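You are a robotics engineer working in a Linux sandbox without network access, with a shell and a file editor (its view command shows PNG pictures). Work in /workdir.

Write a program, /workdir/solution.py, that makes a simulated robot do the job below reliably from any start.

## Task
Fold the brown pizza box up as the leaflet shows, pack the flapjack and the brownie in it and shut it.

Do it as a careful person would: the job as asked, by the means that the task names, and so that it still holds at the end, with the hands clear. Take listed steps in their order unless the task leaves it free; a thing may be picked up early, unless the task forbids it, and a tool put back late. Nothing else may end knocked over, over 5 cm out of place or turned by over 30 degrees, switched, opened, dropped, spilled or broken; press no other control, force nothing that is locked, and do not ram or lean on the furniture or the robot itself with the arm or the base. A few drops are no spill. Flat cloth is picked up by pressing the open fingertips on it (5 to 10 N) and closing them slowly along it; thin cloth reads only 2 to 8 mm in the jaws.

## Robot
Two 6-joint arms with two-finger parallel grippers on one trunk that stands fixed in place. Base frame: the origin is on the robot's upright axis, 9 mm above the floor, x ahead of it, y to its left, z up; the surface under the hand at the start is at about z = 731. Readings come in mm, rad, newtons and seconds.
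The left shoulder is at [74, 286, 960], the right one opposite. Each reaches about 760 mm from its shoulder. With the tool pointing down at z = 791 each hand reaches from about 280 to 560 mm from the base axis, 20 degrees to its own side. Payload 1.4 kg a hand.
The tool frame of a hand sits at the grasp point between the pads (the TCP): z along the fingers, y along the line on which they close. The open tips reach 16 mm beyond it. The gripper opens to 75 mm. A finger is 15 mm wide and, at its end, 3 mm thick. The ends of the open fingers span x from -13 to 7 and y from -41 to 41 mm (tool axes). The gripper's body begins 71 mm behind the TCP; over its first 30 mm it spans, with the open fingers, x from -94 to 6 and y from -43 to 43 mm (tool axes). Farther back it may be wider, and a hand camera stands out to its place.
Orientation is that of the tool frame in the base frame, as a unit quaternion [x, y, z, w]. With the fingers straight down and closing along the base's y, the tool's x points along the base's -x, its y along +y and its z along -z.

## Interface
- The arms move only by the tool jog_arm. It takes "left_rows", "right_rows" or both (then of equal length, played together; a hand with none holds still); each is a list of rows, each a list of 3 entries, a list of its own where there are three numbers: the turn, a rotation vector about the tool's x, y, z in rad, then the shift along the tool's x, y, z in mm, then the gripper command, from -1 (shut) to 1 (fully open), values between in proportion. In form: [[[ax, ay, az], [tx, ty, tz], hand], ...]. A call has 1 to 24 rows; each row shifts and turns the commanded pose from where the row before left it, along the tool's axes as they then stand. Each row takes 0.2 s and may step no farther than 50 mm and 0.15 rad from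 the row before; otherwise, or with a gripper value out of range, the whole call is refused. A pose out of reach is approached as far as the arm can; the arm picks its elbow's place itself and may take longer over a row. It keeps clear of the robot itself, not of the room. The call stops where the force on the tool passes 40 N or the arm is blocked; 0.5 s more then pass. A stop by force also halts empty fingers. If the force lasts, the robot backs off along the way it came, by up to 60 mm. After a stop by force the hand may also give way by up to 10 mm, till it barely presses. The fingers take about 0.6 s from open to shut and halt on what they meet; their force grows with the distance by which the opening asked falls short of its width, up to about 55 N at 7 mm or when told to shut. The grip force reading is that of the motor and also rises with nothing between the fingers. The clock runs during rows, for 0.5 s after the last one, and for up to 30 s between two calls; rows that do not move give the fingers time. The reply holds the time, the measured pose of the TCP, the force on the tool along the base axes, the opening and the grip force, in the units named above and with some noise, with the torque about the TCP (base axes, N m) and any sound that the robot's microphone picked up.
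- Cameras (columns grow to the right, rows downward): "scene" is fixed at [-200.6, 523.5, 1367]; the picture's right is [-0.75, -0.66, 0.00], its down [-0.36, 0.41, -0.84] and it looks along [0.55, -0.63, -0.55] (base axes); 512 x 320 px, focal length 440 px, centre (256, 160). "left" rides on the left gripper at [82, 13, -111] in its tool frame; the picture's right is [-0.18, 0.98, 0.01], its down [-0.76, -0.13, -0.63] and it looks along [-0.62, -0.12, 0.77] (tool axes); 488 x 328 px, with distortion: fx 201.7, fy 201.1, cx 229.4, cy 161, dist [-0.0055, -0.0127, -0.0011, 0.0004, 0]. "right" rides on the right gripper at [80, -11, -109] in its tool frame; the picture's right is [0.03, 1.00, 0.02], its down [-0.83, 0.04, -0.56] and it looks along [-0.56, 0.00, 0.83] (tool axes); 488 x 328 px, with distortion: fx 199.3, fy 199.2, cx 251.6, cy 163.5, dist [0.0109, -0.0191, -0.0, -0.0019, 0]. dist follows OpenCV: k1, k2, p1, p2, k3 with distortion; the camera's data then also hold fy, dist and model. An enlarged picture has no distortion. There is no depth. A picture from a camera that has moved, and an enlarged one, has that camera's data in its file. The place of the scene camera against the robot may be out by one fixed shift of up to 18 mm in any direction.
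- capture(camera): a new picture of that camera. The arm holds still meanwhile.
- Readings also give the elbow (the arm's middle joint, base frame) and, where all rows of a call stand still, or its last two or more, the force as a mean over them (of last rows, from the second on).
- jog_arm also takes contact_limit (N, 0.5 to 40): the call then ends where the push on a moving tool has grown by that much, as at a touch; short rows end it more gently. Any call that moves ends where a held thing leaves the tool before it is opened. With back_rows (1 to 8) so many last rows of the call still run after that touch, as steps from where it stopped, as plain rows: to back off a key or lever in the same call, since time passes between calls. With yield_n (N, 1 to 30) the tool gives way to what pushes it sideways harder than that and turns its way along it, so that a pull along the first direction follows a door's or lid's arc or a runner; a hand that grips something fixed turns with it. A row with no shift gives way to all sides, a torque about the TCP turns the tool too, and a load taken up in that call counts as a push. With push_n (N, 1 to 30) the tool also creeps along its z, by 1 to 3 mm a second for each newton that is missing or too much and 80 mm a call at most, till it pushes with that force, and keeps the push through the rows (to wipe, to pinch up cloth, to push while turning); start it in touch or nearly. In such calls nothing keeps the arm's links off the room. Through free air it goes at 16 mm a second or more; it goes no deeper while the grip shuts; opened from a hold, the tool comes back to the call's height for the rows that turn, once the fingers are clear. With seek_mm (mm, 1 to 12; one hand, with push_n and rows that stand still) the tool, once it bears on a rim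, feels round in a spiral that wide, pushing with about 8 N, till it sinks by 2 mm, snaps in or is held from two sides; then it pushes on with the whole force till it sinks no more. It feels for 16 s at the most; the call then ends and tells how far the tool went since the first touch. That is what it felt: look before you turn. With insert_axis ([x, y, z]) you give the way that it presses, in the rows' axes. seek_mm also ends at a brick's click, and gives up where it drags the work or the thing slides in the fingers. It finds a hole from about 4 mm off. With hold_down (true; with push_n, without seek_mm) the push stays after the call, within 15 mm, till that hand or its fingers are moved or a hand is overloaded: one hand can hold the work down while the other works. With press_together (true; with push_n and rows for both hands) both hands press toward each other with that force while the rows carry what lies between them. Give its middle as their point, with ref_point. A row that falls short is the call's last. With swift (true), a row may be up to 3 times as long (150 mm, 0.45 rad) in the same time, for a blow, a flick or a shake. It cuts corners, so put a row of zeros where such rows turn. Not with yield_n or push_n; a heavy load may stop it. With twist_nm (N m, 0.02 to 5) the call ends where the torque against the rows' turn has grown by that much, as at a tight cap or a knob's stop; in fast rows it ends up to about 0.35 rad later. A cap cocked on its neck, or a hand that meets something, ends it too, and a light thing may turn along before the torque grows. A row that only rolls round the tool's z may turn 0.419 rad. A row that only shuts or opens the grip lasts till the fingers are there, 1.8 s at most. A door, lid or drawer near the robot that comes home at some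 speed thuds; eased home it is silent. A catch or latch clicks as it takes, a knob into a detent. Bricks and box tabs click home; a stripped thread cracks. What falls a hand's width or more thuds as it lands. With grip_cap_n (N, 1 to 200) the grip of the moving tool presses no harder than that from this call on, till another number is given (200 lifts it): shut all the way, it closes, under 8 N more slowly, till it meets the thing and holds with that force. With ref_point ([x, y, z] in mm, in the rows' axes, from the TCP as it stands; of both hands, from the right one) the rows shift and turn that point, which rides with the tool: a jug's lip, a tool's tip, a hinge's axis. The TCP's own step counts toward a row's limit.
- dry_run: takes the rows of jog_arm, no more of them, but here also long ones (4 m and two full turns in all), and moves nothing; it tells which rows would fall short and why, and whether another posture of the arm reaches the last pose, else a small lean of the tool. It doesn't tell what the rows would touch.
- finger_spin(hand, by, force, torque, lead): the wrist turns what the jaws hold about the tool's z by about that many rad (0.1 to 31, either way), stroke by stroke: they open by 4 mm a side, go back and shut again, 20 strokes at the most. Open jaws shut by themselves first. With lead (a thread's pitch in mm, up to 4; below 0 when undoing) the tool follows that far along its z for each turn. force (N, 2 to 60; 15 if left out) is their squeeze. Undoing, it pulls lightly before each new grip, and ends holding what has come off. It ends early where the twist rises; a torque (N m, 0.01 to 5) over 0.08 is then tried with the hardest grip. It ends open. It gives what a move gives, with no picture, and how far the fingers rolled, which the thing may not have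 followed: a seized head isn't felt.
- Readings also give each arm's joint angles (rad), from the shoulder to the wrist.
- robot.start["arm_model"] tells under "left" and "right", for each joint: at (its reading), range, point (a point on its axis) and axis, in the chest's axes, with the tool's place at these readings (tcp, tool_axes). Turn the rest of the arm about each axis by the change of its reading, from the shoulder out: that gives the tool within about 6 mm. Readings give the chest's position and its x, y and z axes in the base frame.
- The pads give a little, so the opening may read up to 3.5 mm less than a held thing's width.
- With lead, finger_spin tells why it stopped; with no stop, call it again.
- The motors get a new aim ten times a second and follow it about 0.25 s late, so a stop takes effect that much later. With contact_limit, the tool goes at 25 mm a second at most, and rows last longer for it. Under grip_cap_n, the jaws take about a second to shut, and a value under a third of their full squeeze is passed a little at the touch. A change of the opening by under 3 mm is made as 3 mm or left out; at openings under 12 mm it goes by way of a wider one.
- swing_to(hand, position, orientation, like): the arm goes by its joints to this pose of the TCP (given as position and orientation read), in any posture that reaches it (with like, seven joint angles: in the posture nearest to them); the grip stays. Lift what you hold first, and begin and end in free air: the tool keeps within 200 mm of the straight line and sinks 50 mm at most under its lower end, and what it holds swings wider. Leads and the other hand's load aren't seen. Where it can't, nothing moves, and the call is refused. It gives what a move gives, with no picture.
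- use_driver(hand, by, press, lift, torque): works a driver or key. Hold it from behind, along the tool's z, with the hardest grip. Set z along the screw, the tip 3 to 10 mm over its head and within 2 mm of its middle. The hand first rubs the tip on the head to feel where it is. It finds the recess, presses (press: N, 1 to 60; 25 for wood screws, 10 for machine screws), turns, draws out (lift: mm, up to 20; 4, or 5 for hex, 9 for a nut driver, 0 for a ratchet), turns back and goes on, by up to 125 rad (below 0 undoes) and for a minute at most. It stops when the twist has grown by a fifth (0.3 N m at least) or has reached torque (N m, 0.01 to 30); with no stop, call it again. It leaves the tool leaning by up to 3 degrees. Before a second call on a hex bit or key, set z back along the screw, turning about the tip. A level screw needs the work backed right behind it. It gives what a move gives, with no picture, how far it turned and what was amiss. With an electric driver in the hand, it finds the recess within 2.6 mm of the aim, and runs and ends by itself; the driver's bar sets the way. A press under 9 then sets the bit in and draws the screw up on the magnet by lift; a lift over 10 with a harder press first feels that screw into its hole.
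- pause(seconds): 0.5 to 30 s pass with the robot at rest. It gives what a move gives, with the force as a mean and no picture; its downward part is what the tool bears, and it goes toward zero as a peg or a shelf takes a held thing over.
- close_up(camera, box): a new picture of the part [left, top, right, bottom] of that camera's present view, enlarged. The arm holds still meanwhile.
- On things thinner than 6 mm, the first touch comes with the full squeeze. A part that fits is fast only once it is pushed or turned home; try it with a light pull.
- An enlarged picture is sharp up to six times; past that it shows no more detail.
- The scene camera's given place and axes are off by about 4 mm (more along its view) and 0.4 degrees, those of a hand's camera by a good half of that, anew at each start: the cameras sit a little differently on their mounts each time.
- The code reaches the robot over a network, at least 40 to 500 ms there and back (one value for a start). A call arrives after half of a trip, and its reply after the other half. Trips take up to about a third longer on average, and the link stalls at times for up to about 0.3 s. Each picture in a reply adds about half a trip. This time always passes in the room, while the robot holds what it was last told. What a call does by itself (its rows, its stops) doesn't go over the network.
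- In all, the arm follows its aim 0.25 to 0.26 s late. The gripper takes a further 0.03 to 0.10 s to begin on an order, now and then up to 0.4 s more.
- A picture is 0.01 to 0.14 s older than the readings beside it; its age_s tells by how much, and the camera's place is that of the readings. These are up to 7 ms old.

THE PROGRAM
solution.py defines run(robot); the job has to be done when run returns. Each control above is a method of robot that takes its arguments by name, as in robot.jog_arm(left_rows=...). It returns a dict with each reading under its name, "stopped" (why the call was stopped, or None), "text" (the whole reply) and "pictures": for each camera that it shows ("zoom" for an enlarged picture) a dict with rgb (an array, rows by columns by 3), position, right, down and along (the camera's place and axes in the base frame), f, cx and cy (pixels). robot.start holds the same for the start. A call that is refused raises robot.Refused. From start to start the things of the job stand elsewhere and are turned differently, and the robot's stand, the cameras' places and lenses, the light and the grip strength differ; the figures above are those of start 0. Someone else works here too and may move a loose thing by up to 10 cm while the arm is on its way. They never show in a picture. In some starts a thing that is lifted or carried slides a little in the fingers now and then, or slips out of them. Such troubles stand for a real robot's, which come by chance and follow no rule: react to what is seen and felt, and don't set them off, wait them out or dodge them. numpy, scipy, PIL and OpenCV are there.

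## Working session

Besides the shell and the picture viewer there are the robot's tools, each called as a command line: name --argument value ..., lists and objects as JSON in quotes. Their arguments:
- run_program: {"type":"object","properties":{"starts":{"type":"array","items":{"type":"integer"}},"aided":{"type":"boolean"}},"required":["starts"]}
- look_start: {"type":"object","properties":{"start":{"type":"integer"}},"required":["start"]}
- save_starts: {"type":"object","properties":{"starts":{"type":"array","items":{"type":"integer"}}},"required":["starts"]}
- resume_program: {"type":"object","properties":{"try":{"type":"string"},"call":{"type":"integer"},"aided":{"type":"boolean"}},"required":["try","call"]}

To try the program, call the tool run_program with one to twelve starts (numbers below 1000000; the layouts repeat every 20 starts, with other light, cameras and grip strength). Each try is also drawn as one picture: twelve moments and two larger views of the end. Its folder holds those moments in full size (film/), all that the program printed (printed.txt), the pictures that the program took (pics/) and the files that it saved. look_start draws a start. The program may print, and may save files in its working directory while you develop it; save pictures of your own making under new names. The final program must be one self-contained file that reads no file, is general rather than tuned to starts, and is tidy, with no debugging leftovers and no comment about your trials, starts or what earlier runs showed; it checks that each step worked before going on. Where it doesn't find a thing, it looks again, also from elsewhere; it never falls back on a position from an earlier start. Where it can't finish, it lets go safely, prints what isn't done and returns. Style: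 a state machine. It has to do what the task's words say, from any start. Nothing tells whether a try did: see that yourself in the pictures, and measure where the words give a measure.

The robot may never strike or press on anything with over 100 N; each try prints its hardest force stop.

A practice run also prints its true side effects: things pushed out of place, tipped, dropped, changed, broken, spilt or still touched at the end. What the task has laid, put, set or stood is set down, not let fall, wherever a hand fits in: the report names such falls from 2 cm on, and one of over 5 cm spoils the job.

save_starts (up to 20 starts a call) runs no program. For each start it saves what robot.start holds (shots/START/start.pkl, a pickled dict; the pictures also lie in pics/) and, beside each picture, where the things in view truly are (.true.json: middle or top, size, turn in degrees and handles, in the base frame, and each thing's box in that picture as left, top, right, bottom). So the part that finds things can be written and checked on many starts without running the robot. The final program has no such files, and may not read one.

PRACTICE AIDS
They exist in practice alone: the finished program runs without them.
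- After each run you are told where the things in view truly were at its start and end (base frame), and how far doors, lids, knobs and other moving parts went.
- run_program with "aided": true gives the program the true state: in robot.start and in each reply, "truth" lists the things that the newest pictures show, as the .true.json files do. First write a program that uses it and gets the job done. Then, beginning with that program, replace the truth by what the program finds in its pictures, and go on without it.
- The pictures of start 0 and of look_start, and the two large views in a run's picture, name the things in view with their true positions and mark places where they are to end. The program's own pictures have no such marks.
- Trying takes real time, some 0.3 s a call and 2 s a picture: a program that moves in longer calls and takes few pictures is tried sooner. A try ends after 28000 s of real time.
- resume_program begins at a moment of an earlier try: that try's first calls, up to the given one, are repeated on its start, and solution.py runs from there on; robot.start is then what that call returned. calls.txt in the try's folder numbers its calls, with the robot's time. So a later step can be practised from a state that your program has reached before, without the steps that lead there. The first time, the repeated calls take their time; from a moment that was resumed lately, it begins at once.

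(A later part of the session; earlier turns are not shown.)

```bash
cd /workdir && cat dev/see.py dev/look.py
```

```text
from box import *  #DEV
from scipy import ndimage
from scipy.linalg import block_diag
from collections import namedtuple
from itertools import product

PIECE = 18.0
GREEN, BLUE = 1, 2


Lines = namedtuple("Lines", "panel dark ends")


def box_lines():
    """Short pieces of all lines of the card: their panels, their kinds (edge, slot, or the crease's name),
    their ends and their outward directions."""
    lines = [("floor", "slot", (29 * s, 84.8), (66 * s, 84.8), (0, 1)) for s in (1, -1)]
    for name, (_, _, _, outline) in PANELS.items():
        corners = np.array(outline, float)
        spin = np.sign(cv2.contourArea(corners.astype(np.float32), True))
        hinges = [(n, np.array(p[1]), np.array(p[2])) for n, p in PANELS.items() if name in (n, p[0]) and p[0]]
        for a, b in zip(corners, np.roll(corners, -1, 0)):
            kind = next((n for n, p, d in hinges if abs((a - p) @ d) < 0.1 and abs((b - p) @ d) < 0.1), "edge")
            if kind != name:
                lines.append((name, kind, a, b, unit([b[1] - a[1], a[0] - b[0]]) * spin))
    pieces = []
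    for name, kind, a, b, out in lines:
        stops = np.linspace(a, b, int(np.linalg.norm(np.subtract(b, a)) / PIECE + 0.45) + 1)
        pieces += [(name, kind, ends, out) for ends in zip(stops[:-1], stops[1:])]
    return [np.array(column) for column in zip(*pieces)]


LINE_PANELS, LINE_KINDS, LINE_ENDS, LINE_OUTS = box_lines()


def hidden(points, eye, frames):
    """Which points of the box have a panel between them and the eye."""
    covered = np.zeros(len(points), bool)
    for name, T in frames.items():
        local, origin = (points - T[:3, 3]) @ T[:3, :3], (eye - T[:3, 3]) @ T[:3, :3]
        face = CARD if origin[2] > CARD / 2 else 0.0
        behind = (local[:, 2] - face) * np.sign(origin[2] - face) < -0.3
        hits = origin + (local[behind] - origin) * (face - origin[2]) / (local[behind, 2:] - origin[2])
        covered[behind] |= (hits[:, :2] @ HULLS[name][:, :2].T + HULLS[name][:, 2]).max(1) < -0.6
    return covered


def visible_lines(angles, eye, panels=PANELS, flat=8):
    """The pieces of some panels that an eye (in the box's axes) should see: as a dark line or as a change
    of shade, and with their ends on the blank. The gap beside an ear is one line while it lies about flat."""
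    frames = panel_frames(angles)
    T, middles = np.array([frames[name] for name in LINE_PANELS]), LINE_ENDS.mean(1)
    view = unit(np.einsum("nji,nj->ni", T[:, :3, :3], eye - T[:, :3, 3]) - np.insert(middles, 2, CARD / 2, 1))
    edge, bent = LINE_KINDS == "edge", np.array([angles.get(kind, 0) > 25 for kind in LINE_KINDS])
    rim = edge & ((view[:, :2] * LINE_OUTS).sum(1) > 0.25)
    gap = np.zeros_like(edge)
    for (side, across_), (end, along) in product((("side+", 1), ("side-", -1)), (("front", 1), ("back", -1))):
        if abs(angles[side]) + abs(angles[end]) < flat:
            gap |= edge & (np.abs(middles * [across_, along] - [88.5, 116.3]) < [2.5, 24.8]).all(1)
    heights = np.where(bent | (rim & ~gap), CARD / 2, CARD * (view[:, 2] > 0))
    ends = np.insert(LINE_ENDS + 1.4 * (gap[:, None] * LINE_OUTS)[:, None], 2, heights[:, None], 2)
    points = np.einsum("nij,nj->ni", T[:, :3, :3], ends.mean(1)) + T[:, :3, 3]
    points += unit(eye - points) * np.where(edge | (LINE_KINDS == "slot"), 0.5, 5.0)[:, None]
    seen = np.isin(LINE_PANELS, list(panels)) & ~(gap & (np.abs(middles[:, 0]) > 89)) & ~hidden(points, eye, frames)
    return Lines(LINE_PANELS[seen], (gap | rim | ~(edge | bent))[seen], ends[seen])


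def folded(lines, angles):
    """The pieces' ends in the box's axes."""
    frames = panel_frames(angles)
    T = np.array([frames[name] for name in lines.panel]).reshape(-1, 4, 4)
    return np.einsum("nij,nkj->nki", T[:, :3, :3], lines.ends) + T[:, None, :3, 3]


def prepare(picture):
    """Adds a logarithmic colour picture and a mask of what is neither gripper nor border."""
    rgb = picture["rgb"].astype(np.float32)
    smooth = cv2.GaussianBlur(rgb, (0, 0), 1.0)
    level = np.percentile(smooth[..., 0], 75)
    warmth = (smooth[..., 0] - smooth[..., 2]) / (smooth[..., 0] + 12)
    grey = (smooth[..., 0] < 0.16 * level) | ((smooth[..., 0] < 0.5 * level) & (warmth < 0.2))
    grey = cv2.morphologyEx(grey.astype(np.uint8), cv2.MORPH_OPEN, np.ones((5, 5)))
    picture["free"] = 1.0 - cv2.dilate(grey, np.ones((9, 9))).astype(np.float32)
    picture["log"] = np.log(rgb + 12)
    return picture


def line_responses(picture, ends, dark, widths, reach):
    """For each piece, how much the picture looks like its line at each sideways offset (half pixels)."""
    along = ends[:, 1] - ends[:, 0]
    normal = unit(along[:, ::-1] * [1, -1])
    pad = 16
    offsets = np.arange(-2 * reach - pad, 2 * reach + pad + 1) / 2
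    shares = np.linspace(0.08, 0.92, 12)
    grid = (ends[:, None, None, 0] + shares[None, :, None, None] * along[:, None, None]
            + offsets[None, None, :, None] * normal[:, None, None]).astype(np.float32)
    flat = grid.reshape(-1, len(offsets), 2)
    strips = cv2.remap(picture["log"], flat, None, cv2.INTER_LINEAR, borderMode=cv2.BORDER_REPLICATE)
    profiles = strips.reshape(len(ends), len(shares), -1, 3).mean(1)
    free = cv2.remap(picture["free"], flat, None, cv2.INTER_NEAREST).reshape(len(ends), len(shares), -1).mean(1) > 0.9
    responses = np.zeros(free.shape)
    for i, profile in enumerate(profiles):
        sigma = np.clip(0.9 * widths[i], 1.8, 7.0)
        ridge = ndimage.gaussian_filter1d(profile.mean(1) - profile.mean(), sigma, order=2) * sigma ** 2 * 2.5
        if dark[i]:
            strength = np.maximum(ridge, 0)
        else:
            slope = ndimage.gaussian_filter1d(profile, 2.0, axis=0, order=1) * 5.0
            grey = slope.mean(1)
            strength = np.sqrt(grey ** 2 + 4 * ((slope - grey[:, None]) ** 2).sum(1))
        peaks = (strength >= np.roll(strength, 1)) & (strength > np.roll(strength, -1)) & free[i]
        near = ndimage.maximum_filter1d(strength * free[i], 17)
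        responses[i] = peaks * strength ** 2 / (strength ** 2 + 0.05 ** 2) * strength / (near + 1e-6)
    return responses[:, pad:-pad], free[:, pad:-pad]


def fit_lines(picture, dark, place, prior, rounds=3):
    """Fits parameters so that the pieces, put before the camera by place(parameters), lie on the picture's lines.

    The parameters are 0 with covariance prior beforehand. Gives them with their covariance and each piece's match.
    """
    rng = np.random.default_rng(0)
    count = len(prior)
    x, spread = np.zeros(count), prior
    weight = np.linalg.inv(prior)
    steps = 0.02 * np.sqrt(np.diag(prior))
    match, seen = np.zeros(len(dark)), np.zeros(len(dark), bool)
    size = picture["rgb"].shape[1::-1]
    for _ in range(rounds):
        points = place(x)
        ends = to_pixels(picture, points)
        middle = ends.mean(1)
        use = ((points[..., 2].min(1) > 40) & (np.linalg.norm(ends[:, 1] - ends[:, 0], axis=1) > 3)
               & (middle > -10).all(1) & (middle < np.add(size, 10)).all(1))
        if use.sum() < 3:
            return x, prior, match * 0, seen
        ends, middle = ends[use], middle[use]
        shifts = np.stack([(to_pixels(picture, place(x + d)[use]).mean(1) - middle) / d.sum()
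                           for d in np.diag(steps)], -1)
        normal = unit((ends[:, 1] - ends[:, 0])[:, ::-1] * [1, -1])
        A = np.einsum("ni,nij->nj", normal, shifts)
        scatter = np.sqrt(np.einsum("ni,ij,nj->n", A, spread, A))
        reach = int(np.clip(3 * np.percentile(scatter, 90), 8, 90))
        scale = picture["f"] / points[use].mean(1)[:, 2]
        peaks, free = line_responses(picture, ends, dark[use], CARD * scale, reach)
        rows = np.arange(len(A))
        noise = np.hypot(0.5, 0.6 * scale)
        shift, cover = np.zeros(count), spread
        while True:
            blur = max(np.median(np.sqrt(np.einsum("ni,ij,nj->n", A, cover, A))) / 4, np.median(noise))
            lags = np.arange(-int(5 * blur), int(5 * blur) + 1) / 2
            ridge = np.exp(ndimage.grey_dilation(np.log(peaks + 1e-3), structure=[-0.5 * (lags / blur) ** 2]))
            ridge = np.where(free, ridge, np.maximum(ridge, 0.15))
            tries = rng.multivariate_normal(shift, cover, 3000)
            columns = np.clip(np.rint(2 * (tries @ A.T + reach)).astype(int), 0, 4 * reach)
            score = ridge[rows, columns].sum(1) - 0.25 * np.einsum("ki,ij,kj->k", tries + x, weight, tries + x)
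            best = tries[np.argsort(score)[-60:]]
            shift, cover = best[-15:].mean(0), 0.6 * np.cov(best.T).reshape(count, count) + 0.15 * cover
            if blur <= np.median(noise):
                break
        offsets = np.arange(-2 * reach, 2 * reach + 1) / 2
        for slack in (3.0, 2.5, 2.0, 1.5, 1.5):
            likely = peaks * np.exp(-0.5 * ((offsets - (A @ shift)[:, None]) / (slack * noise[:, None])) ** 2)
            strength = likely.max(1)
            W = A.T * strength / (2 * noise ** 2)
            covariance = np.linalg.inv(W @ A + weight)
            shift = covariance @ (W @ offsets[likely.argmax(1)] - weight @ x)
        x = x + shift
        spread = 0.12 * spread + 6 * covariance
        match[:], seen[:] = 0, False
        match[use] = strength
        seen[use] = free[rows, np.clip(np.rint(2 * (A @ shift + reach)).astype(int), 0, 4 * reach)]
    return x, covariance, match, seen


Fit = namedtuple("Fit", "shift covariance match weakest")


def fit_box(picture, hand, lens, prior, angles, worked):
    """Fits the hand's pose in the box's axes to the lines of the panels that have not been worked on. Gives also
    each seen piece's match, and the mean match of those that run across or along the box, if less."""
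    panels = [name for name in PANELS if name not in carried_by(worked)]
    bent = [name for name in panels if angles.get(name)]
    lines = visible_lines(angles, (hand @ lens)[:3, 3], panels)

    def place(x):
        shape = {**angles, **{name: angles[name] + change for name, change in zip(bent, x[6:])}}
        return apply(inverse(hand @ shifted(x) @ lens), folded(lines, shape))

    x, covariance, match, seen = fit_lines(picture, lines.dark, place, block_diag(prior, *[2.5 ** 2] * len(bent)))
    picture.setdefault('drawn', []).append((place(x)[seen], match[seen]))  #DEV
    ways = unit(np.diff(folded(lines, angles)[seen], axis=1)[:, 0])[:, :2] ** 2
    return Fit(x[:6], covariance[:6, :6], match[seen], (match[seen] @ ways / (ways.sum(0) + 1)).min())


def line_marks(picture):
    """How much more than its surroundings each pixel looks like a line."""
    slopes = [cv2.Sobel(picture["log"], cv2.CV_32F, *order) / 8 for order in ((1, 0), (0, 1))]
    energy = sum(slope.mean(2) ** 2 + 12 * slope.var(2) for slope in slopes)
    level = np.log(np.sqrt(cv2.GaussianBlur(energy, (0, 0), 0.7)) + 0.03)
    return (level - cv2.GaussianBlur(level, (0, 0), 4.5)) * picture["free"]


def shape_match(views, angles, panels):
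    """How well the lines of some panels lie above the table and on the marks of the views
    (picture, marks, camera in the box's axes)."""
    total = 0
    for picture, marks, camera in views:
        ends = folded(visible_lines(angles, camera[:3, 3], panels, 0), angles)
        sunk, ends = -1 - ends[..., 2].min(initial=-1), apply(inverse(camera), ends)
        pixels = np.rint(16 * to_pixels(picture, ends[ends[..., 2].min(1) > 40])).astype(np.int32)
        drawn = cv2.polylines(np.zeros(marks.shape, np.uint8), pixels, False, 255, 1, cv2.LINE_AA, 4)
        total += marks.ravel() @ drawn.ravel() / 255 / picture["f"] - 0.1 * sunk
    return total / len(views)


def find_shape(views, angles, worked, locked):
    """The creases' angles that fit the views best. Those that were worked on may stand anyhow, the other bent
    ones near where they stood. Many shapes are kept as long as panels farther out are unknown."""
    def cost(shape):
        change = [(shape[name] - angles[name]) / (50 if name in worked else 15) for name in CREASES]
        return 0.03 * np.square(change).sum() - shape_match(views, shape, set(PANELS) - set(carried_by(unknown)))

    shapes, unknown = [angles], [name for name in CREASES if name in worked]
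    for name in unknown + [name for name in CREASES if name in worked or angles[name] and name not in locked]:
        step = np.degrees(2 / min(depth_of(name), 80))
        tried = np.arange(-25, 125, step) if unknown else shapes[0][name] + np.arange(-24, 25, 1.2)
        unknown = unknown[1:]
        shapes = sorted(({**shape, name: angle} for shape in shapes for angle in tried), key=cost)
        shapes = shapes[:30 if set(unknown) & set(carried_by([name])) else 1]
    return shapes[0]


def edge_maps(picture):
    """For each of 12 directions, how clearly a line runs that way through each pixel."""
    smooth = cv2.GaussianBlur(picture["log"], (0, 0), 0.8)
    slopes = cv2.Sobel(smooth, cv2.CV_32F, 0, 1) - 1j * cv2.Sobel(smooth, cv2.CV_32F, 1, 0)
    aligned, energy = (ndimage.gaussian_filter(part.sum(2), 1.8) for part in (slopes ** 2, np.abs(slopes) ** 2))
    aligned /= energy + 0.3 * ndimage.gaussian_filter(energy, 7) + np.percentile(energy, 30)
    return np.array([np.maximum((aligned * np.exp(-2j * np.pi * k / 12)).real, 0) ** 2 for k in range(12)], np.float32)


def search(picture, camera, ends, xs, ys, yaws, count):
    """The likeliest places (x, y, yaw) on a grid for a thing whose lines have these ends, best first."""
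    step = xs[1] - xs[0]
    slack = 2 * int(0.7 * step * picture["f"] / (camera[2, 3] - ends[..., 2].mean()) + 0.5) + 1
    maps = np.pad(ndimage.maximum_filter(edge_maps(picture), (1, slack, slack)), ((0,), (1,), (1,)))
    maps[:, 1:-1, 1:-1] -= ndimage.uniform_filter(maps, (1, 41, 41))[:, 1:-1, 1:-1] / 2
    view = inverse(camera)
    grid = np.stack(np.meshgrid(xs, ys, 0, indexing="ij"), -1) @ view[:3, :3].T
    scores = []
    for yaw in yaws:
        a, b = (to_pixels(picture, (grid + apply(view @ frame(turn([0, 0, yaw])), ends[:, k])).astype(np.float32))
                for k in (0, 1))
        way = np.rint(np.arctan2(*(b - a).T[::-1]).T * 12 / np.pi).astype(int) % 12
        spot = np.clip((a + b) / 2 + 1.5, 0, np.array(maps.shape[:0:-1]) - 1).astype(int)
        scores.append(maps[way, spot[..., 1], spot[..., 0]].mean(-1))
    scores = np.array(scores)
    peaks = np.argwhere(scores == ndimage.maximum_filter(scores, 5))
    peaks = peaks[np.argsort(-scores[tuple(peaks.T)])[:count]]
    search.scores = scores[tuple(peaks.T)]  #DEV
    return [np.array([xs[i], ys[j], yaws[k]]) for k, i, j in peaks]


def top_view(picture, image, camera, plane, xs, ys):
    """An image that belongs to the picture, sampled on a grid in a plane."""
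    grid = apply(inverse(camera) @ plane, np.stack(np.broadcast_arrays(xs[:, None], ys, 0), -1))
    return cv2.remap(image, to_pixels(picture, grid).astype(np.float32), None, cv2.INTER_LINEAR)


def redness(picture, against=GREEN):
    """How much redder than wood and card each pixel is, against another colour."""
    smooth = cv2.GaussianBlur(np.log(picture["rgb"].astype(np.float32) + 6), (0, 0), 1.5)
    red = smooth[..., 0] - smooth[..., against]
    return red - np.median(red[smooth[..., 0] >= np.percentile(smooth[..., 0], 60)])


def speckle(picture):
    """Fine texture without a direction, in units of that of wood and card."""
    green = picture["log"][..., 1]
    slopes = cv2.Sobel(green, cv2.CV_32F, 0, 1) + 1j * cv2.Sobel(green, cv2.CV_32F, 1, 0)
    aligned, energy = (ndimage.gaussian_filter(part, 1.5) for part in (slopes ** 2, np.abs(slopes) ** 2))
    grain = np.sqrt(np.maximum(energy - np.abs(aligned), 1e-6))
    return grain / np.median(grain[green >= np.percentile(green, 60)])


BAR = np.array([125.0, 52.0, 20.0])
BAR_CORNERS = np.array([[1, 1, 0], [-1, 1, 0], [-1, -1, 0], [1, -1, 0]]) * BAR / 2
BAR_RIM = np.array([[a + (b - a) * k / 5, a + (b - a) * (k + 1) / 5]
                    for a, b in zip(BAR_CORNERS, np.roll(BAR_CORNERS, -1, 0)) for k in range(5)])


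def fit_bar(picture, camera, top):
    """Moves the frame of a bar's top face onto the picture's lines. Gives it with how much it looks like a bar."""
    def moved(x):
        return top @ frame(turn([0, 0, x[3]]), x[:3])

    x, _, match, _ = fit_lines({**picture, "free": np.ones_like(picture["free"])}, np.zeros(len(BAR_RIM), bool),
                               lambda x: apply(inverse(camera) @ moved(x), BAR_RIM), np.diag([3, 3, 0.5, 0.04]) ** 2, 2)
    face = (moved(x), np.linspace(-55, 55, 40), np.linspace(-19, 19, 14))
    red, rough = (np.percentile(top_view(picture, image(picture), camera, *face), 15) for image in (redness, speckle))
    picture.setdefault('bars', []).append((moved(x), match, red, rough))  #DEV
    return moved(x), match.mean() * np.clip(rough / 2.5, 0, 1) * np.clip(3 + red / 0.08, 0, 1)
from rig import *  #DEV
from itertools import islice

DOWNWARD = np.diag([1.0, -1.0, -1.0])
SIGHT = np.array([-0.3, 0.0, 0.954])        # from a hand's camera into the free part of its picture
BOARD = 10.0
APEXES = np.array([[5.2, -38.6, 15.0], [5.2, 38.6, 15.0]])


def take_picture(rig, arm):
    return prepare(rig.robot.capture(camera=arm.side)["pictures"][arm.side])


def viewpoints(rig, arm, target, distance, slants=(0, 20)):
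    """Joint angles at which a hand has room and sees a point, the upright ones first."""
    parked = arm_spheres(rig.other(arm), PARKED, FULL_OPEN)
    inward = unit((arm.chain.points[0] - target) * [1, 1, 0])
    for lean, slant, heading in product((0, 20, 40), slants, sorted(range(0, 360, 30), key=lambda h: abs(h - 180))):
        R = (turn(np.radians(lean) * np.cross(UP, inward)) @ turn([0, 0, np.radians(heading)])
             @ turn([0, np.radians(slant), 0]) @ DOWNWARD)
        q = arm.joints_for(frame(R, target - R @ (arm.lens[:3, 3] + distance * SIGHT)))
        if max((R @ SIGHT)[2], R[2, 2]) < -0.72 and arm.chain.margin(q) > 0.15:
            spheres = arm_spheres(arm, q, FULL_OPEN)
            if not rig.cramp(spheres) and sphere_gap(spheres, parked) > 70:
                yield q


def view(rig, arm, q):
    """A picture from these joint angles, with the other arm out of the way."""
    rig.park(rig.other(arm))
    rig.travel(arm, q)
    return take_picture(rig, arm)


def overviews(rig, arm, spots, distance):
    """Pictures from high above some places on the table."""
    for spot in spots:
        q = next(viewpoints(rig, arm, np.array([*spot, TABLE]), distance, (0, -15)), None)
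        if q is not None:
            yield view(rig, arm, q)


def find_box(rig):
    """Searches the whole work place for the box as far as it has been folded."""
    for arm, spots in ((rig.right, [(340, -210), (400, -120), (330, -330)]), (rig.left, [(350, 0)])):
        for picture in overviews(rig, arm, spots, 400):
            camera = arm.pose() @ arm.lens
            known = set(PANELS) - set(carried_by(rig.worked))
            ends = folded(visible_lines(rig.angles, np.array([-100, -60, 380.0]), known), rig.angles)
            places = search(picture, camera, ends[::1 + len(ends) // 100] + TABLE * UP, np.arange(200, 560, 8.0),
                            np.arange(-370, 60, 8.0), np.radians(np.arange(-64, 65, 2.0)), 6)
            rig.box_moved(6, 0.03, places[0])
            rig.box_moved(3, 0.01, max(places, key=lambda at: (rig.measure(arm, picture, at)[0].match - 0.3).sum()))
            if rig.take_in(arm, picture) is not None:
                return
    raise Trouble("the box is not to be seen")


def clarity(rig, eye):
    """How well the angles of the creases that were worked on would show to an eye."""
    lines = visible_lines(rig.angles, eye, carried_by(rig.worked))
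    rays = unit(folded(lines, rig.angles) - eye)
    sideways = unit(np.cross(rays[:, 0], rays[:, 1]))
    moved = [unit(folded(lines, {**rig.angles, name: rig.angles[name] + 1}) - eye) for name in rig.worked]
    slopes = np.einsum("nj,cnkj->cn", sideways, moved)
    return np.linalg.slogdet(np.eye(len(slopes)) + 1e6 * slopes @ slopes.T)[1] / len(slopes)


def close_views(rig, arm):
    """Views of the creases that were worked on, from places that lie well apart across them."""
    frames, names = panel_frames(rig.angles), rig.worked or ["floor"]
    target = 0.8 * np.mean([apply(frames[name], [*np.mean(PANELS[name][3], 0), 0]) for name in names], 0)
    axis = frames[names[0]][:3, :3] @ np.cross([*PANELS[names[0]][2], 0], UP) if rig.worked else UP
    joints = list(viewpoints(rig, arm, apply(rig.box(), target), 250))
    eyes = np.array([apply(inverse(rig.box()) @ arm.corrected(q), arm.lens[:3, 3]) for q in joints])
    merits = [(clarity(rig, eye) if rig.worked else 0) - 0.3 * np.abs(q - arm.q).max() for q, eye in zip(joints, eyes)]
    apart = np.full(len(joints), 220.0 if rig.worked else 100.0)
    for _ in joints[:4]:
        best = np.argmax(merits + 5 * np.log(apart + 1))
        apart = np.minimum(apart, np.linalg.norm(np.cross(eyes - eyes[best], axis), axis=1))
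        picture = view(rig, arm, joints[best])
        camera = rig.take_in(arm, picture)
        if camera is not None:
            yield picture, line_marks(picture), camera


def inspect(rig, arm):
    """Measures where the box now is, and the angles of its creases."""
    rig.box_moved(5, 0.035)
    views = list(islice(close_views(rig, arm), 2))
    if len(views) < 2:
        find_box(rig)
        views = list(islice(close_views(rig, arm), 2))
    if not views:
        raise Trouble("the box's shape is not to be made out")
    rig.angles = find_shape(views, rig.angles, rig.worked, rig.locked)
    shape_report(rig, views)  #DEV
    rig.worked = []


def approach(rig, arm, way):
    """Takes a hand over a waypoint, and makes sure from there that the box still is where it was."""
    was = rig.box()
    rig.hover(arm, way)
    if rig.take_in(arm, take_picture(rig, arm)) is None:
        inspect(rig, arm)
        if np.abs(twist(inverse(was) @ rig.box()) * [0, 0, 150, 1, 1, 0]).max() > 8:
            raise Trouble("the box has been moved")
        rig.hover(arm, way)


def fingertip_picture(rig, arm):
    whole = rig.robot.start["pictures"][arm.side]
    pixels = to_pixels(whole, apply(inverse(arm.lens), APEXES))
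    size = np.array(whole["rgb"].shape[1::-1])
    part = np.r_[np.clip(pixels.min(0) - 22, 0, size - 40), np.clip(pixels.max(0) + 22, 40, size)]
    return rig.robot.close_up(camera=arm.side, box=part.astype(int).tolist())["pictures"]["zoom"]


def find_lens(arm, pictures):
    """The camera's place on the hand, by where enlarged pictures on different grounds show the open fingertips."""
    ys, zs = np.arange(-9, 9, 0.1), np.arange(9, -12, -0.1)
    rays = []
    for tip in APEXES:
        grid = apply(inverse(arm.mount), tip + np.stack(np.broadcast_arrays(0, ys[None], zs[:, None]), -1))
        red = np.max([cv2.remap(p["rgb"][..., 0], to_pixels(p, grid).astype(np.float32), None, cv2.INTER_LINEAR)
                      for p in pictures], 0)
        low, high = np.percentile(red[-30:], 8), np.median(red[:60])
        labels, _ = ndimage.label(red < (low + high) / 2)
        finger = labels == labels[-1, red[-1].argmin()]
        top = finger.any(1).argmax()
        if high < 1.8 * low + 10 or not 5 < top < len(zs) - 30 or finger[top + 12].sum() > 50:
            return None
        rays.append(unit(tip + [0, ys[finger[top + 12]].mean(), zs[top]] - arm.mount[:3, 3]))
    square = [np.eye(3) - np.outer(ray, ray) for ray in rays]
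    lens = np.linalg.solve(sum(square) + 0.02 * np.eye(3),
                           sum(A @ tip for A, tip in zip(square, APEXES)) + 0.02 * arm.mount[:3, 3])
    debug("lens", arm.side, lens - arm.mount[:3, 3])  #DEV
    return lens if np.linalg.norm(lens - arm.mount[:3, 3]) < 9 else None


def calibrate(rig, arm):
    """Learns an arm's errors by looking at the blank, each time from where the hand's pose is least sure."""
    def doubt(q):
        H = rig.predict(arm, q, np.zeros(6), len(rig.places) - 1)[1] * np.c_[[60, 60, 60, 1, 1, 1]]
        return np.trace(H @ rig.covariance @ H.T)

    def views(distance):
        spots = apply(rig.box(), [(0, v, 0) for v in ((70, -50, -190) if arm is rig.right else (150, 50, -60))])
        return [q for spot in spots for q in viewpoints(rig, arm, spot, distance, (-15, 10))]

    def next_view(choice):
        rig.travel(arm, choice.pop(int(np.argmax([doubt(q) for q in choice]))))

    def look():
        if rig.take_in(arm, take_picture(rig, arm)) is None:
            find_box(rig)
            rig.park(rig.other(arm))

    rig.park(rig.other(arm))
    far, tips, lens = views(270), [], None
    while lens is None and len(tips) < 5:
        next_view(far)
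        tips.append(fingertip_picture(rig, arm))
        look()
        lens = find_lens(arm, tips[-2:]) if len(tips) > 1 else None
    if lens is not None:
        for sight in rig.sights:
            if sight[0] is arm:
                sight[4][:] = sight[4] @ frame(origin=arm.lens[:3, 3] - lens)
        arm.lens[:3, 3] = lens
    near = views(215)
    for _ in range(4):
        next_view(near)
        look()


def largest_patch(mask, xs, ys, height, inset=0.0):
    """The block that stands on the table over the largest patch in a top view, if there is a large one."""
    labels, _ = ndimage.label(ndimage.binary_closing(ndimage.binary_opening(mask, iterations=2), iterations=4))
    i, j = np.nonzero(labels == 1 + np.bincount(labels.ravel(), minlength=2)[1:].argmax())
    if len(i) < 500:
        return None
    middle, size, yaw = cv2.minAreaRect(np.c_[xs[i], ys[j]].astype(np.float32))
    return Block(lying(*middle, np.radians(yaw), TABLE), np.r_[np.divide(size, 2) - inset, height])


def find_board(rig):
    """The block that the board fills with the bars on it."""
    xs, ys = np.arange(170, 680, 4.0), np.arange(-120, 480, 4.0)
    for picture in overviews(rig, rig.left, [(370, 160), (460, 200), (300, 250), (400, 60), (420, 330)], 400):
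        red = top_view(picture, redness(picture), rig.left.pose() @ rig.left.lens, frame(origin=(TABLE + BOARD) * UP), xs, ys)
        record(rig, picture, rig.left.pose() @ rig.left.lens, kind='board')  #DEV
        board = largest_patch(red < -0.15, xs, ys, BOARD + BAR[2])
        if board:
            return board
    raise Trouble("the board with the bars is not to be seen")


def find_leaflet(picture, camera):
    """The block behind the leaning leaflet, by the foot and the left edge of its white page."""
    xs, ys, yaws = np.arange(420, 720, 4.0), np.arange(-440, -120, 4.0), np.radians(np.arange(-30, 31, 2.0))
    upward, warm = np.array([0.5, 0, 0.866]), redness(picture, BLUE)
    pairs = ([((-7, -s, 0), 8 * upward - (0, s, 0)) for s in np.linspace(10, 280, 14)]
             + [(s * upward + (0, 6, 0), s * upward - (0, 6, 0)) for s in np.linspace(10, 110, 7)])

    def contrast(yaw, pair):
        off, on = (top_view(picture, warm, camera, frame(origin=apply(lying(0, 0, yaw, TABLE), p)), xs, ys) for p in pair)
        return np.clip(off - on, -0.05, 0.25)

    scores = np.array([np.mean([contrast(yaw, pair) for pair in pairs], 0) for yaw in yaws])
    k, i, j = np.unravel_index(ndimage.gaussian_filter(scores, 0.7).argmax(), scores.shape)
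    debug("leaflet", xs[i], ys[j], round(np.degrees(yaws[k])), scores[k, i, j].round(2))  #DEV
    half = np.array([60, 210, 153])
    pose = lying(xs[i], ys[j], yaws[k], TABLE) @ frame(turn([0, np.pi / 6, 0])) @ frame(origin=half * [1, -1, 1])
    return Block(pose, half) if scores[k, i, j] > 0.09 else None


def find_things(rig):
    """What stands round the box: beyond it the leaflet and the yellow cloth, if they are near, and the board."""
    picture = next(overviews(rig, rig.right, [(560, -260), (500, -260)], 400))
    camera = rig.right.pose() @ rig.right.lens
    record(rig, picture, camera, kind='things')  #DEV
    xs, ys = np.arange(420, 760, 4.0), np.arange(-300, 140, 4.0)
    yellow = top_view(picture, redness(picture, BLUE), camera, frame(origin=(TABLE + 10) * UP), xs, ys)
    table, most = np.percentile(yellow, (45, 97))
    things = {"cloth": largest_patch(yellow > table + max(0.42 * (most - table), 0.15), xs, ys, 45, 14),
              "leaflet": find_leaflet(picture, camera), "board": find_board(rig)}
    return {name: block for name, block in things.items() if block}
```

```bash
cd /workdir && cat dev/box.py dev/belief.py dev/clear.py
```

```text
from kin import *  #DEV
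from scipy.spatial import ConvexHull

# The blank, in mm, lying flat: u runs across it, v toward its front, from the middle of its floor.
CARD = 3.0
SIDE_U, SIDE_END = 86.5, 134.5
FLOOR_V, EAR_V = 91.5, 88.3
TOP_V, INNER_V, INNER_END = 139.5, 146.5, 192.0
LID_V, FLAP_V, FLAP_END = -139.7, -313.0, -352.6
WING_U, WING_END = 82.4, 121.9


def across(*corners):
    """Outline that is symmetric across the blank, from its corners on the +u side."""
    return list(corners) + [(-u, v) for u, v in reversed(corners)]


def blank_panels():
    """name: (parent, point on the crease, direction from the crease into the panel, outline)."""
    panels = {
        "floor": (None, None, None, across((SIDE_U, -FLOOR_V), (SIDE_U, FLOOR_V))),
        "front": ("floor", (0, FLOOR_V), (0, 1), across((SIDE_U, FLOOR_V), (87.8, 97), (87.8, TOP_V))),
        "top": ("front", (0, TOP_V), (0, 1), across((83.5, TOP_V), (83.5, INNER_V))),
        "inner": ("top", (0, INNER_V), (0, 1), across(
            (83.5, INNER_V), (80, INNER_END), (64.5, INNER_END), (63.5, 195), (31.5, 195), (30.5, INNER_END))),
        "back": ("floor", (0, -FLOOR_V), (0, -1), across((SIDE_U, -FLOOR_V), (SIDE_U, LID_V))),
        "lid": ("back", (0, LID_V), (0, -1), across((WING_U, LID_V), (WING_U, FLAP_V))),
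        "flap": ("lid", (0, FLAP_V), (0, -1), across((77, FLAP_V), (65.5, FLAP_END))),
    }
    for tag, s in (("+", 1), ("-", -1)):
        def mirrored(*corners):
            return [(s * u, v) for u, v in corners]
        panels["side" + tag] = ("floor", (s * SIDE_U, 0), (s, 0), mirrored(
            (SIDE_U, -EAR_V), (SIDE_END, -EAR_V), (SIDE_END, EAR_V), (SIDE_U, EAR_V)))
        panels["front ear" + tag] = ("side" + tag, (s * 111, EAR_V), (0, 1), mirrored(
            (90, EAR_V), (90, 147.5), (122.5, 147.5), (132.6, 128), (132.6, EAR_V)))
        panels["back ear" + tag] = ("side" + tag, (s * 111, -EAR_V), (0, -1), mirrored(
            (90, -EAR_V), (90, -143.3), (122.5, -143.3), (132.6, -124), (132.6, -EAR_V)))
        panels["wing" + tag] = ("lid", (s * WING_U, -240), (s, 0), mirrored(
            (WING_U, -146.5), (90.5, -148), (100, -154.5), (108, -165), (WING_END, -190), (WING_END, -291),
            (WING_U, -306)))
    return panels


PANELS = blank_panels()
CREASES = [name for name in PANELS if name != "floor"]
HULLS = {name: ConvexHull(panel[3]).equations for name, panel in PANELS.items()}


def depth_of(name):
    """How far a panel reaches from its crease, without tabs."""
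    _, point, direction, outline = PANELS[name]
    return np.sort((np.array(outline) - point) @ direction)[-5 if name == "inner" else -1]


def panel_frames(angles):
    """Where each panel of the flat blank goes when the creases stand at these angles (degrees)."""
    frames = {"floor": np.eye(4)}
    for name in CREASES:
        parent, point, (du, dv), _ = PANELS[name]
        hinge = about(np.array([*point, CARD / 2]), (dv, -du, 0), np.radians(angles.get(name, 0.0)))
        frames[name] = frames[parent] @ hinge
    return frames


def carried_by(creases):
    """The panels that move when these creases bend."""
    moved = []
    for name in CREASES:
        if name in creases or PANELS[name][0] in moved:
            moved.append(name)
    return moved


def camera_frame(picture):
    axes = np.array([picture["right"], picture["down"], picture["along"]]).T
    return frame(Rotation.from_matrix(axes).as_matrix(), picture["position"])


def to_pixels(picture, points):
    """Pixel columns and rows of points that are given in the camera's own axes."""
    xy = points[..., :2] / np.maximum(points[..., 2:], 1.0)
    if picture.get("dist") is not None:
        k1, k2, p1, p2, k3 = picture["dist"]
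        x, y = xy[..., 0], xy[..., 1]
        r2 = np.minimum(x * x + y * y, 2.6)
        gain = 1 + r2 * (k1 + r2 * (k2 + r2 * k3))
        xy = np.stack([x * gain + 2 * p1 * x * y + p2 * (r2 + 2 * x * x),
                       y * gain + p1 * (r2 + 2 * y * y) + 2 * p2 * x * y], -1)
    return xy * [picture["f"], picture.get("fy", picture["f"])] + [picture["cx"] - 0.5, picture["cy"] - 0.5]
from arm import *  #DEV
from see import *  #DEV

TABLE = 740.0       # the table's height by definition; the true one shows in the arms' fitted errors
JITTER = np.diag([0.002] * 3 + [0.5] * 3) ** 2


class Belief:
    """What is known of the box and of the arms' errors; every sight of the box improves both."""

    def __init__(self, start):
        self.left, self.right = self.arms = Arm("left", start), Arm("right", start)
        self.angles, self.worked, self.locked = dict.fromkeys(CREASES, 0.0), [], {}
        self.places, self.drifts, self.sights = [np.zeros(3)], [(np.zeros(3), np.array([500, 500, 3.0]))], []
        self.covariance = np.diag(np.r_[ERROR_SPREAD, ERROR_SPREAD, 0, 0, 0] ** 2)

    def box(self, epoch=-1):
        return lying(*self.places[epoch], TABLE)

    def box_moved(self, by_mm, by_rad, to=None):
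        """Notes that the box may now be so far from where it was, or from where it was taken to."""
        self.places.append(np.array(self.places[-1] if to is None else to, float))
        spread = np.array([by_mm, by_mm, by_rad])
        self.drifts.append((self.places[-1] - self.places[-2], 3 * spread))
        grow = np.eye(len(self.covariance))
        grow = np.vstack([grow, grow[-3:]])
        self.covariance = grow @ self.covariance @ grow.T
        self.covariance[-3:, -3:] += np.diag(spread ** 2)

    def expect(self, angles):
        """Notes that some creases are about to be bent, and where they should come to rest."""
        self.worked = [name for name in CREASES if name in angles or name in self.worked]
        self.angles = {**self.angles, **angles}

    def lock(self, angles):
        """Notes that some creases can't move any more."""
        self.angles, self.worked, self.locked = {**self.angles, **angles}, [], angles

    def predict(self, arm, q, strain, epoch):
        """Hand pose in the box's axes, and its change (hand axes) with every unknown."""
        T, slopes = arm.corrected(q, strain, slopes=True)
        B, count = self.box(epoch), len(ERROR_MEAN)
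        H = np.zeros((6, len(self.covariance)))
        first = count * self.arms.index(arm)
        H[:, first:first + count] = slopes
        back, first = T[:3, :3].T, 2 * count + 3 * epoch
        H[3:, first:first + 2] = -back[:, :2]
        H[:, first + 2] = -np.r_[back[:, 2], back @ np.cross([0, 0, 1], T[:3, 3] - B[:3, 3])]
        return inverse(B) @ T, H

    def adjust(self):
        """Fits the arms' errors and the box's places to all sights so far."""
        count, size = len(ERROR_MEAN), len(self.covariance)
        links = np.eye(size)
        links[2 * count + 3:, 2 * count:-3] -= np.eye(size - 2 * count - 3)
        mean = np.concatenate([ERROR_MEAN, ERROR_MEAN] + [d[0] for d in self.drifts])
        weight = np.concatenate([ERROR_SPREAD, ERROR_SPREAD] + [d[1] for d in self.drifts]) ** -2.0
        for sweep in range(4):
            x = np.concatenate([self.left.errors, self.right.errors] + self.places)
            normal, pull = links.T * weight @ links, links.T * weight @ (mean - links @ x)
            for arm, q, strain, epoch, seen, information in self.sights:
                T, H = self.predict(arm, q, strain, epoch)
                miss = twist(inverse(T) @ seen)
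                trust = H.T @ information / (1 + (miss @ information @ miss / 20 if sweep > 1 else 0))
                normal, pull = normal + trust @ H, pull + trust @ miss
            self.covariance = np.linalg.inv(normal)
            x = x + self.covariance @ pull
            self.left.errors, self.right.errors = x[:count], x[count:2 * count]
            self.places = list(x[2 * count:].reshape(-1, 3))

    def measure(self, arm, picture, place=None):
        """Fits the box to a picture from a hand's camera, starting where it should be or at another place."""
        T, H = self.predict(arm, arm.q, arm.strain(), len(self.places) - 1)
        prior = 2 * H @ self.covariance @ H.T + 9 * JITTER
        if place is not None:
            T = inverse(lying(*place, TABLE)) @ self.box() @ T
        record(self, picture, T, arm.lens, prior, self.angles, self.worked)  #DEV
        return fit_box(picture, T, arm.lens, prior, self.angles, self.worked), T, prior

    def take_in(self, arm, picture):
        """Learns from a picture. If it shows the box, gives the camera's pose in the box's axes."""
        fit, T, prior = self.measure(arm, picture)
        report(self, arm, picture, fit)  #DEV
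        if len(fit.match) < 16 or fit.match.mean() < 0.38 or fit.weakest < 0.28:
            return None
        if fit.shift @ np.linalg.solve(prior, fit.shift) > 8:
            self.box_moved(8, 0.04)
        gained = np.linalg.inv(fit.covariance) - 0.9 * np.linalg.inv(prior)
        shift = np.linalg.solve(gained, np.linalg.solve(fit.covariance, fit.shift))
        self.sights.append((arm, arm.q, arm.strain(), len(self.places) - 1, T @ shifted(shift),
                            np.linalg.inv(np.linalg.inv(gained) + JITTER)))
        self.adjust()
        return T @ shifted(fit.shift) @ arm.lens
from box import *  #DEV
from scipy.spatial.distance import cdist
from collections import namedtuple

Block = namedtuple("Block", "pose half")
TRUNK = [Block(frame(origin=(0, 0, 840)), (150, 440, 25)),
         Block(frame(origin=(70, 300, 920)), (25, 25, 65)), Block(frame(origin=(70, -300, 920)), (25, 25, 65))]


def beads(a, b, radius_a, radius_b=None):
    """Spheres (x, y, z, radius) in a row from a to b."""
    radius_b = radius_a if radius_b is None else radius_b
    count = int(np.linalg.norm(np.subtract(b, a)) / (0.5 * (radius_a + radius_b) + 3)) + 2
    return np.linspace([*a, radius_a], [*b, radius_b], count)


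FINGER = np.vstack([
    beads((4.5, 1.3, 14.7), (3, 3, -14), 1.3, 3), beads((-4.5, 1.3, 14.7), (-48, 4, -30), 1.3, 4),
    beads((-48, 4, -30), (-88, 6, -54), 4, 6), beads((3, 3, -14), (3, 3, -56), 3), beads((3, 3.5, -14), (2, 20, -56), 3, 4),
    beads((-12, 3.3, -8), (-25, 12, -50), 3.3, 12), beads((0, 18, -62), (-88, 10, -62), 7)])
PALM = np.vstack([beads((x, -33, -80), (x, 33, -80), 14) for x in (-7, -32, -57, -82)]
                 + [beads((-44, 0, -110), (-44, 0, -175), 31)])


def arm_spheres(arm, q, opening):
    """The fingers, and the rest of the hand and arm, as spheres at these joint readings."""
    T, chain = arm.corrected(q), arm.chain
    lens = arm.lens[:3, 3] - 11 * arm.lens[:3, 2]
    finger = FINGER + [0, opening / 2, 0, 0]
    hand = np.vstack([finger, finger * [1, -1, 1, 1], PALM, beads((-15, 0, lens[2]), lens, 6), [[*lens, 17]]])
    hand[:, :3] = apply(T, hand[:, :3])
    moved = chain.links(q)
    elbow, wrist, motor = (apply(moved[j], chain.points[j]) + arm.errors[3:6] for j in (2, 3, 4))
    motor += moved[4][:3, :3] @ [-20, 0, 0]
    return np.vstack([hand, beads(elbow, wrist, 42), [[*motor, 38]]])


def panel_gaps(spheres, frames):
    """For each panel, the distance from it of each sphere (box axes)."""
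    gaps = {}
    for name, T in frames.items():
        local = apply(inverse(T), spheres[:, :3])
        beside = np.maximum((local[:, :2] @ HULLS[name][:, :2].T + HULLS[name][:, 2]).max(1), 0)
        gaps[name] = np.hypot(beside, np.maximum(np.abs(local[:, 2] - CARD / 2) - CARD / 2, 0)) - spheres[:, 3]
    return gaps


def sphere_gap(some, others):
    return (cdist(some[:, :3], others[:, :3]) - some[:, 3:] - others[:, 3]).min()


def block_gap(spheres, block):
    """The least distance of some spheres or points from a block."""
    out = np.abs(apply(inverse(block.pose), spheres[:, :3])) - block.half
    return (np.linalg.norm(np.maximum(out, 0), axis=1) + np.minimum(out.max(1), 0) - spheres[:, 3:].sum(1)).min()


def trunk_lack(spheres):
    """How much too near the spheres are to the shoulders and to the shelf that these stand on."""
    return 1.5 * (40 - min(block_gap(spheres, block) for block in TRUNK))
```

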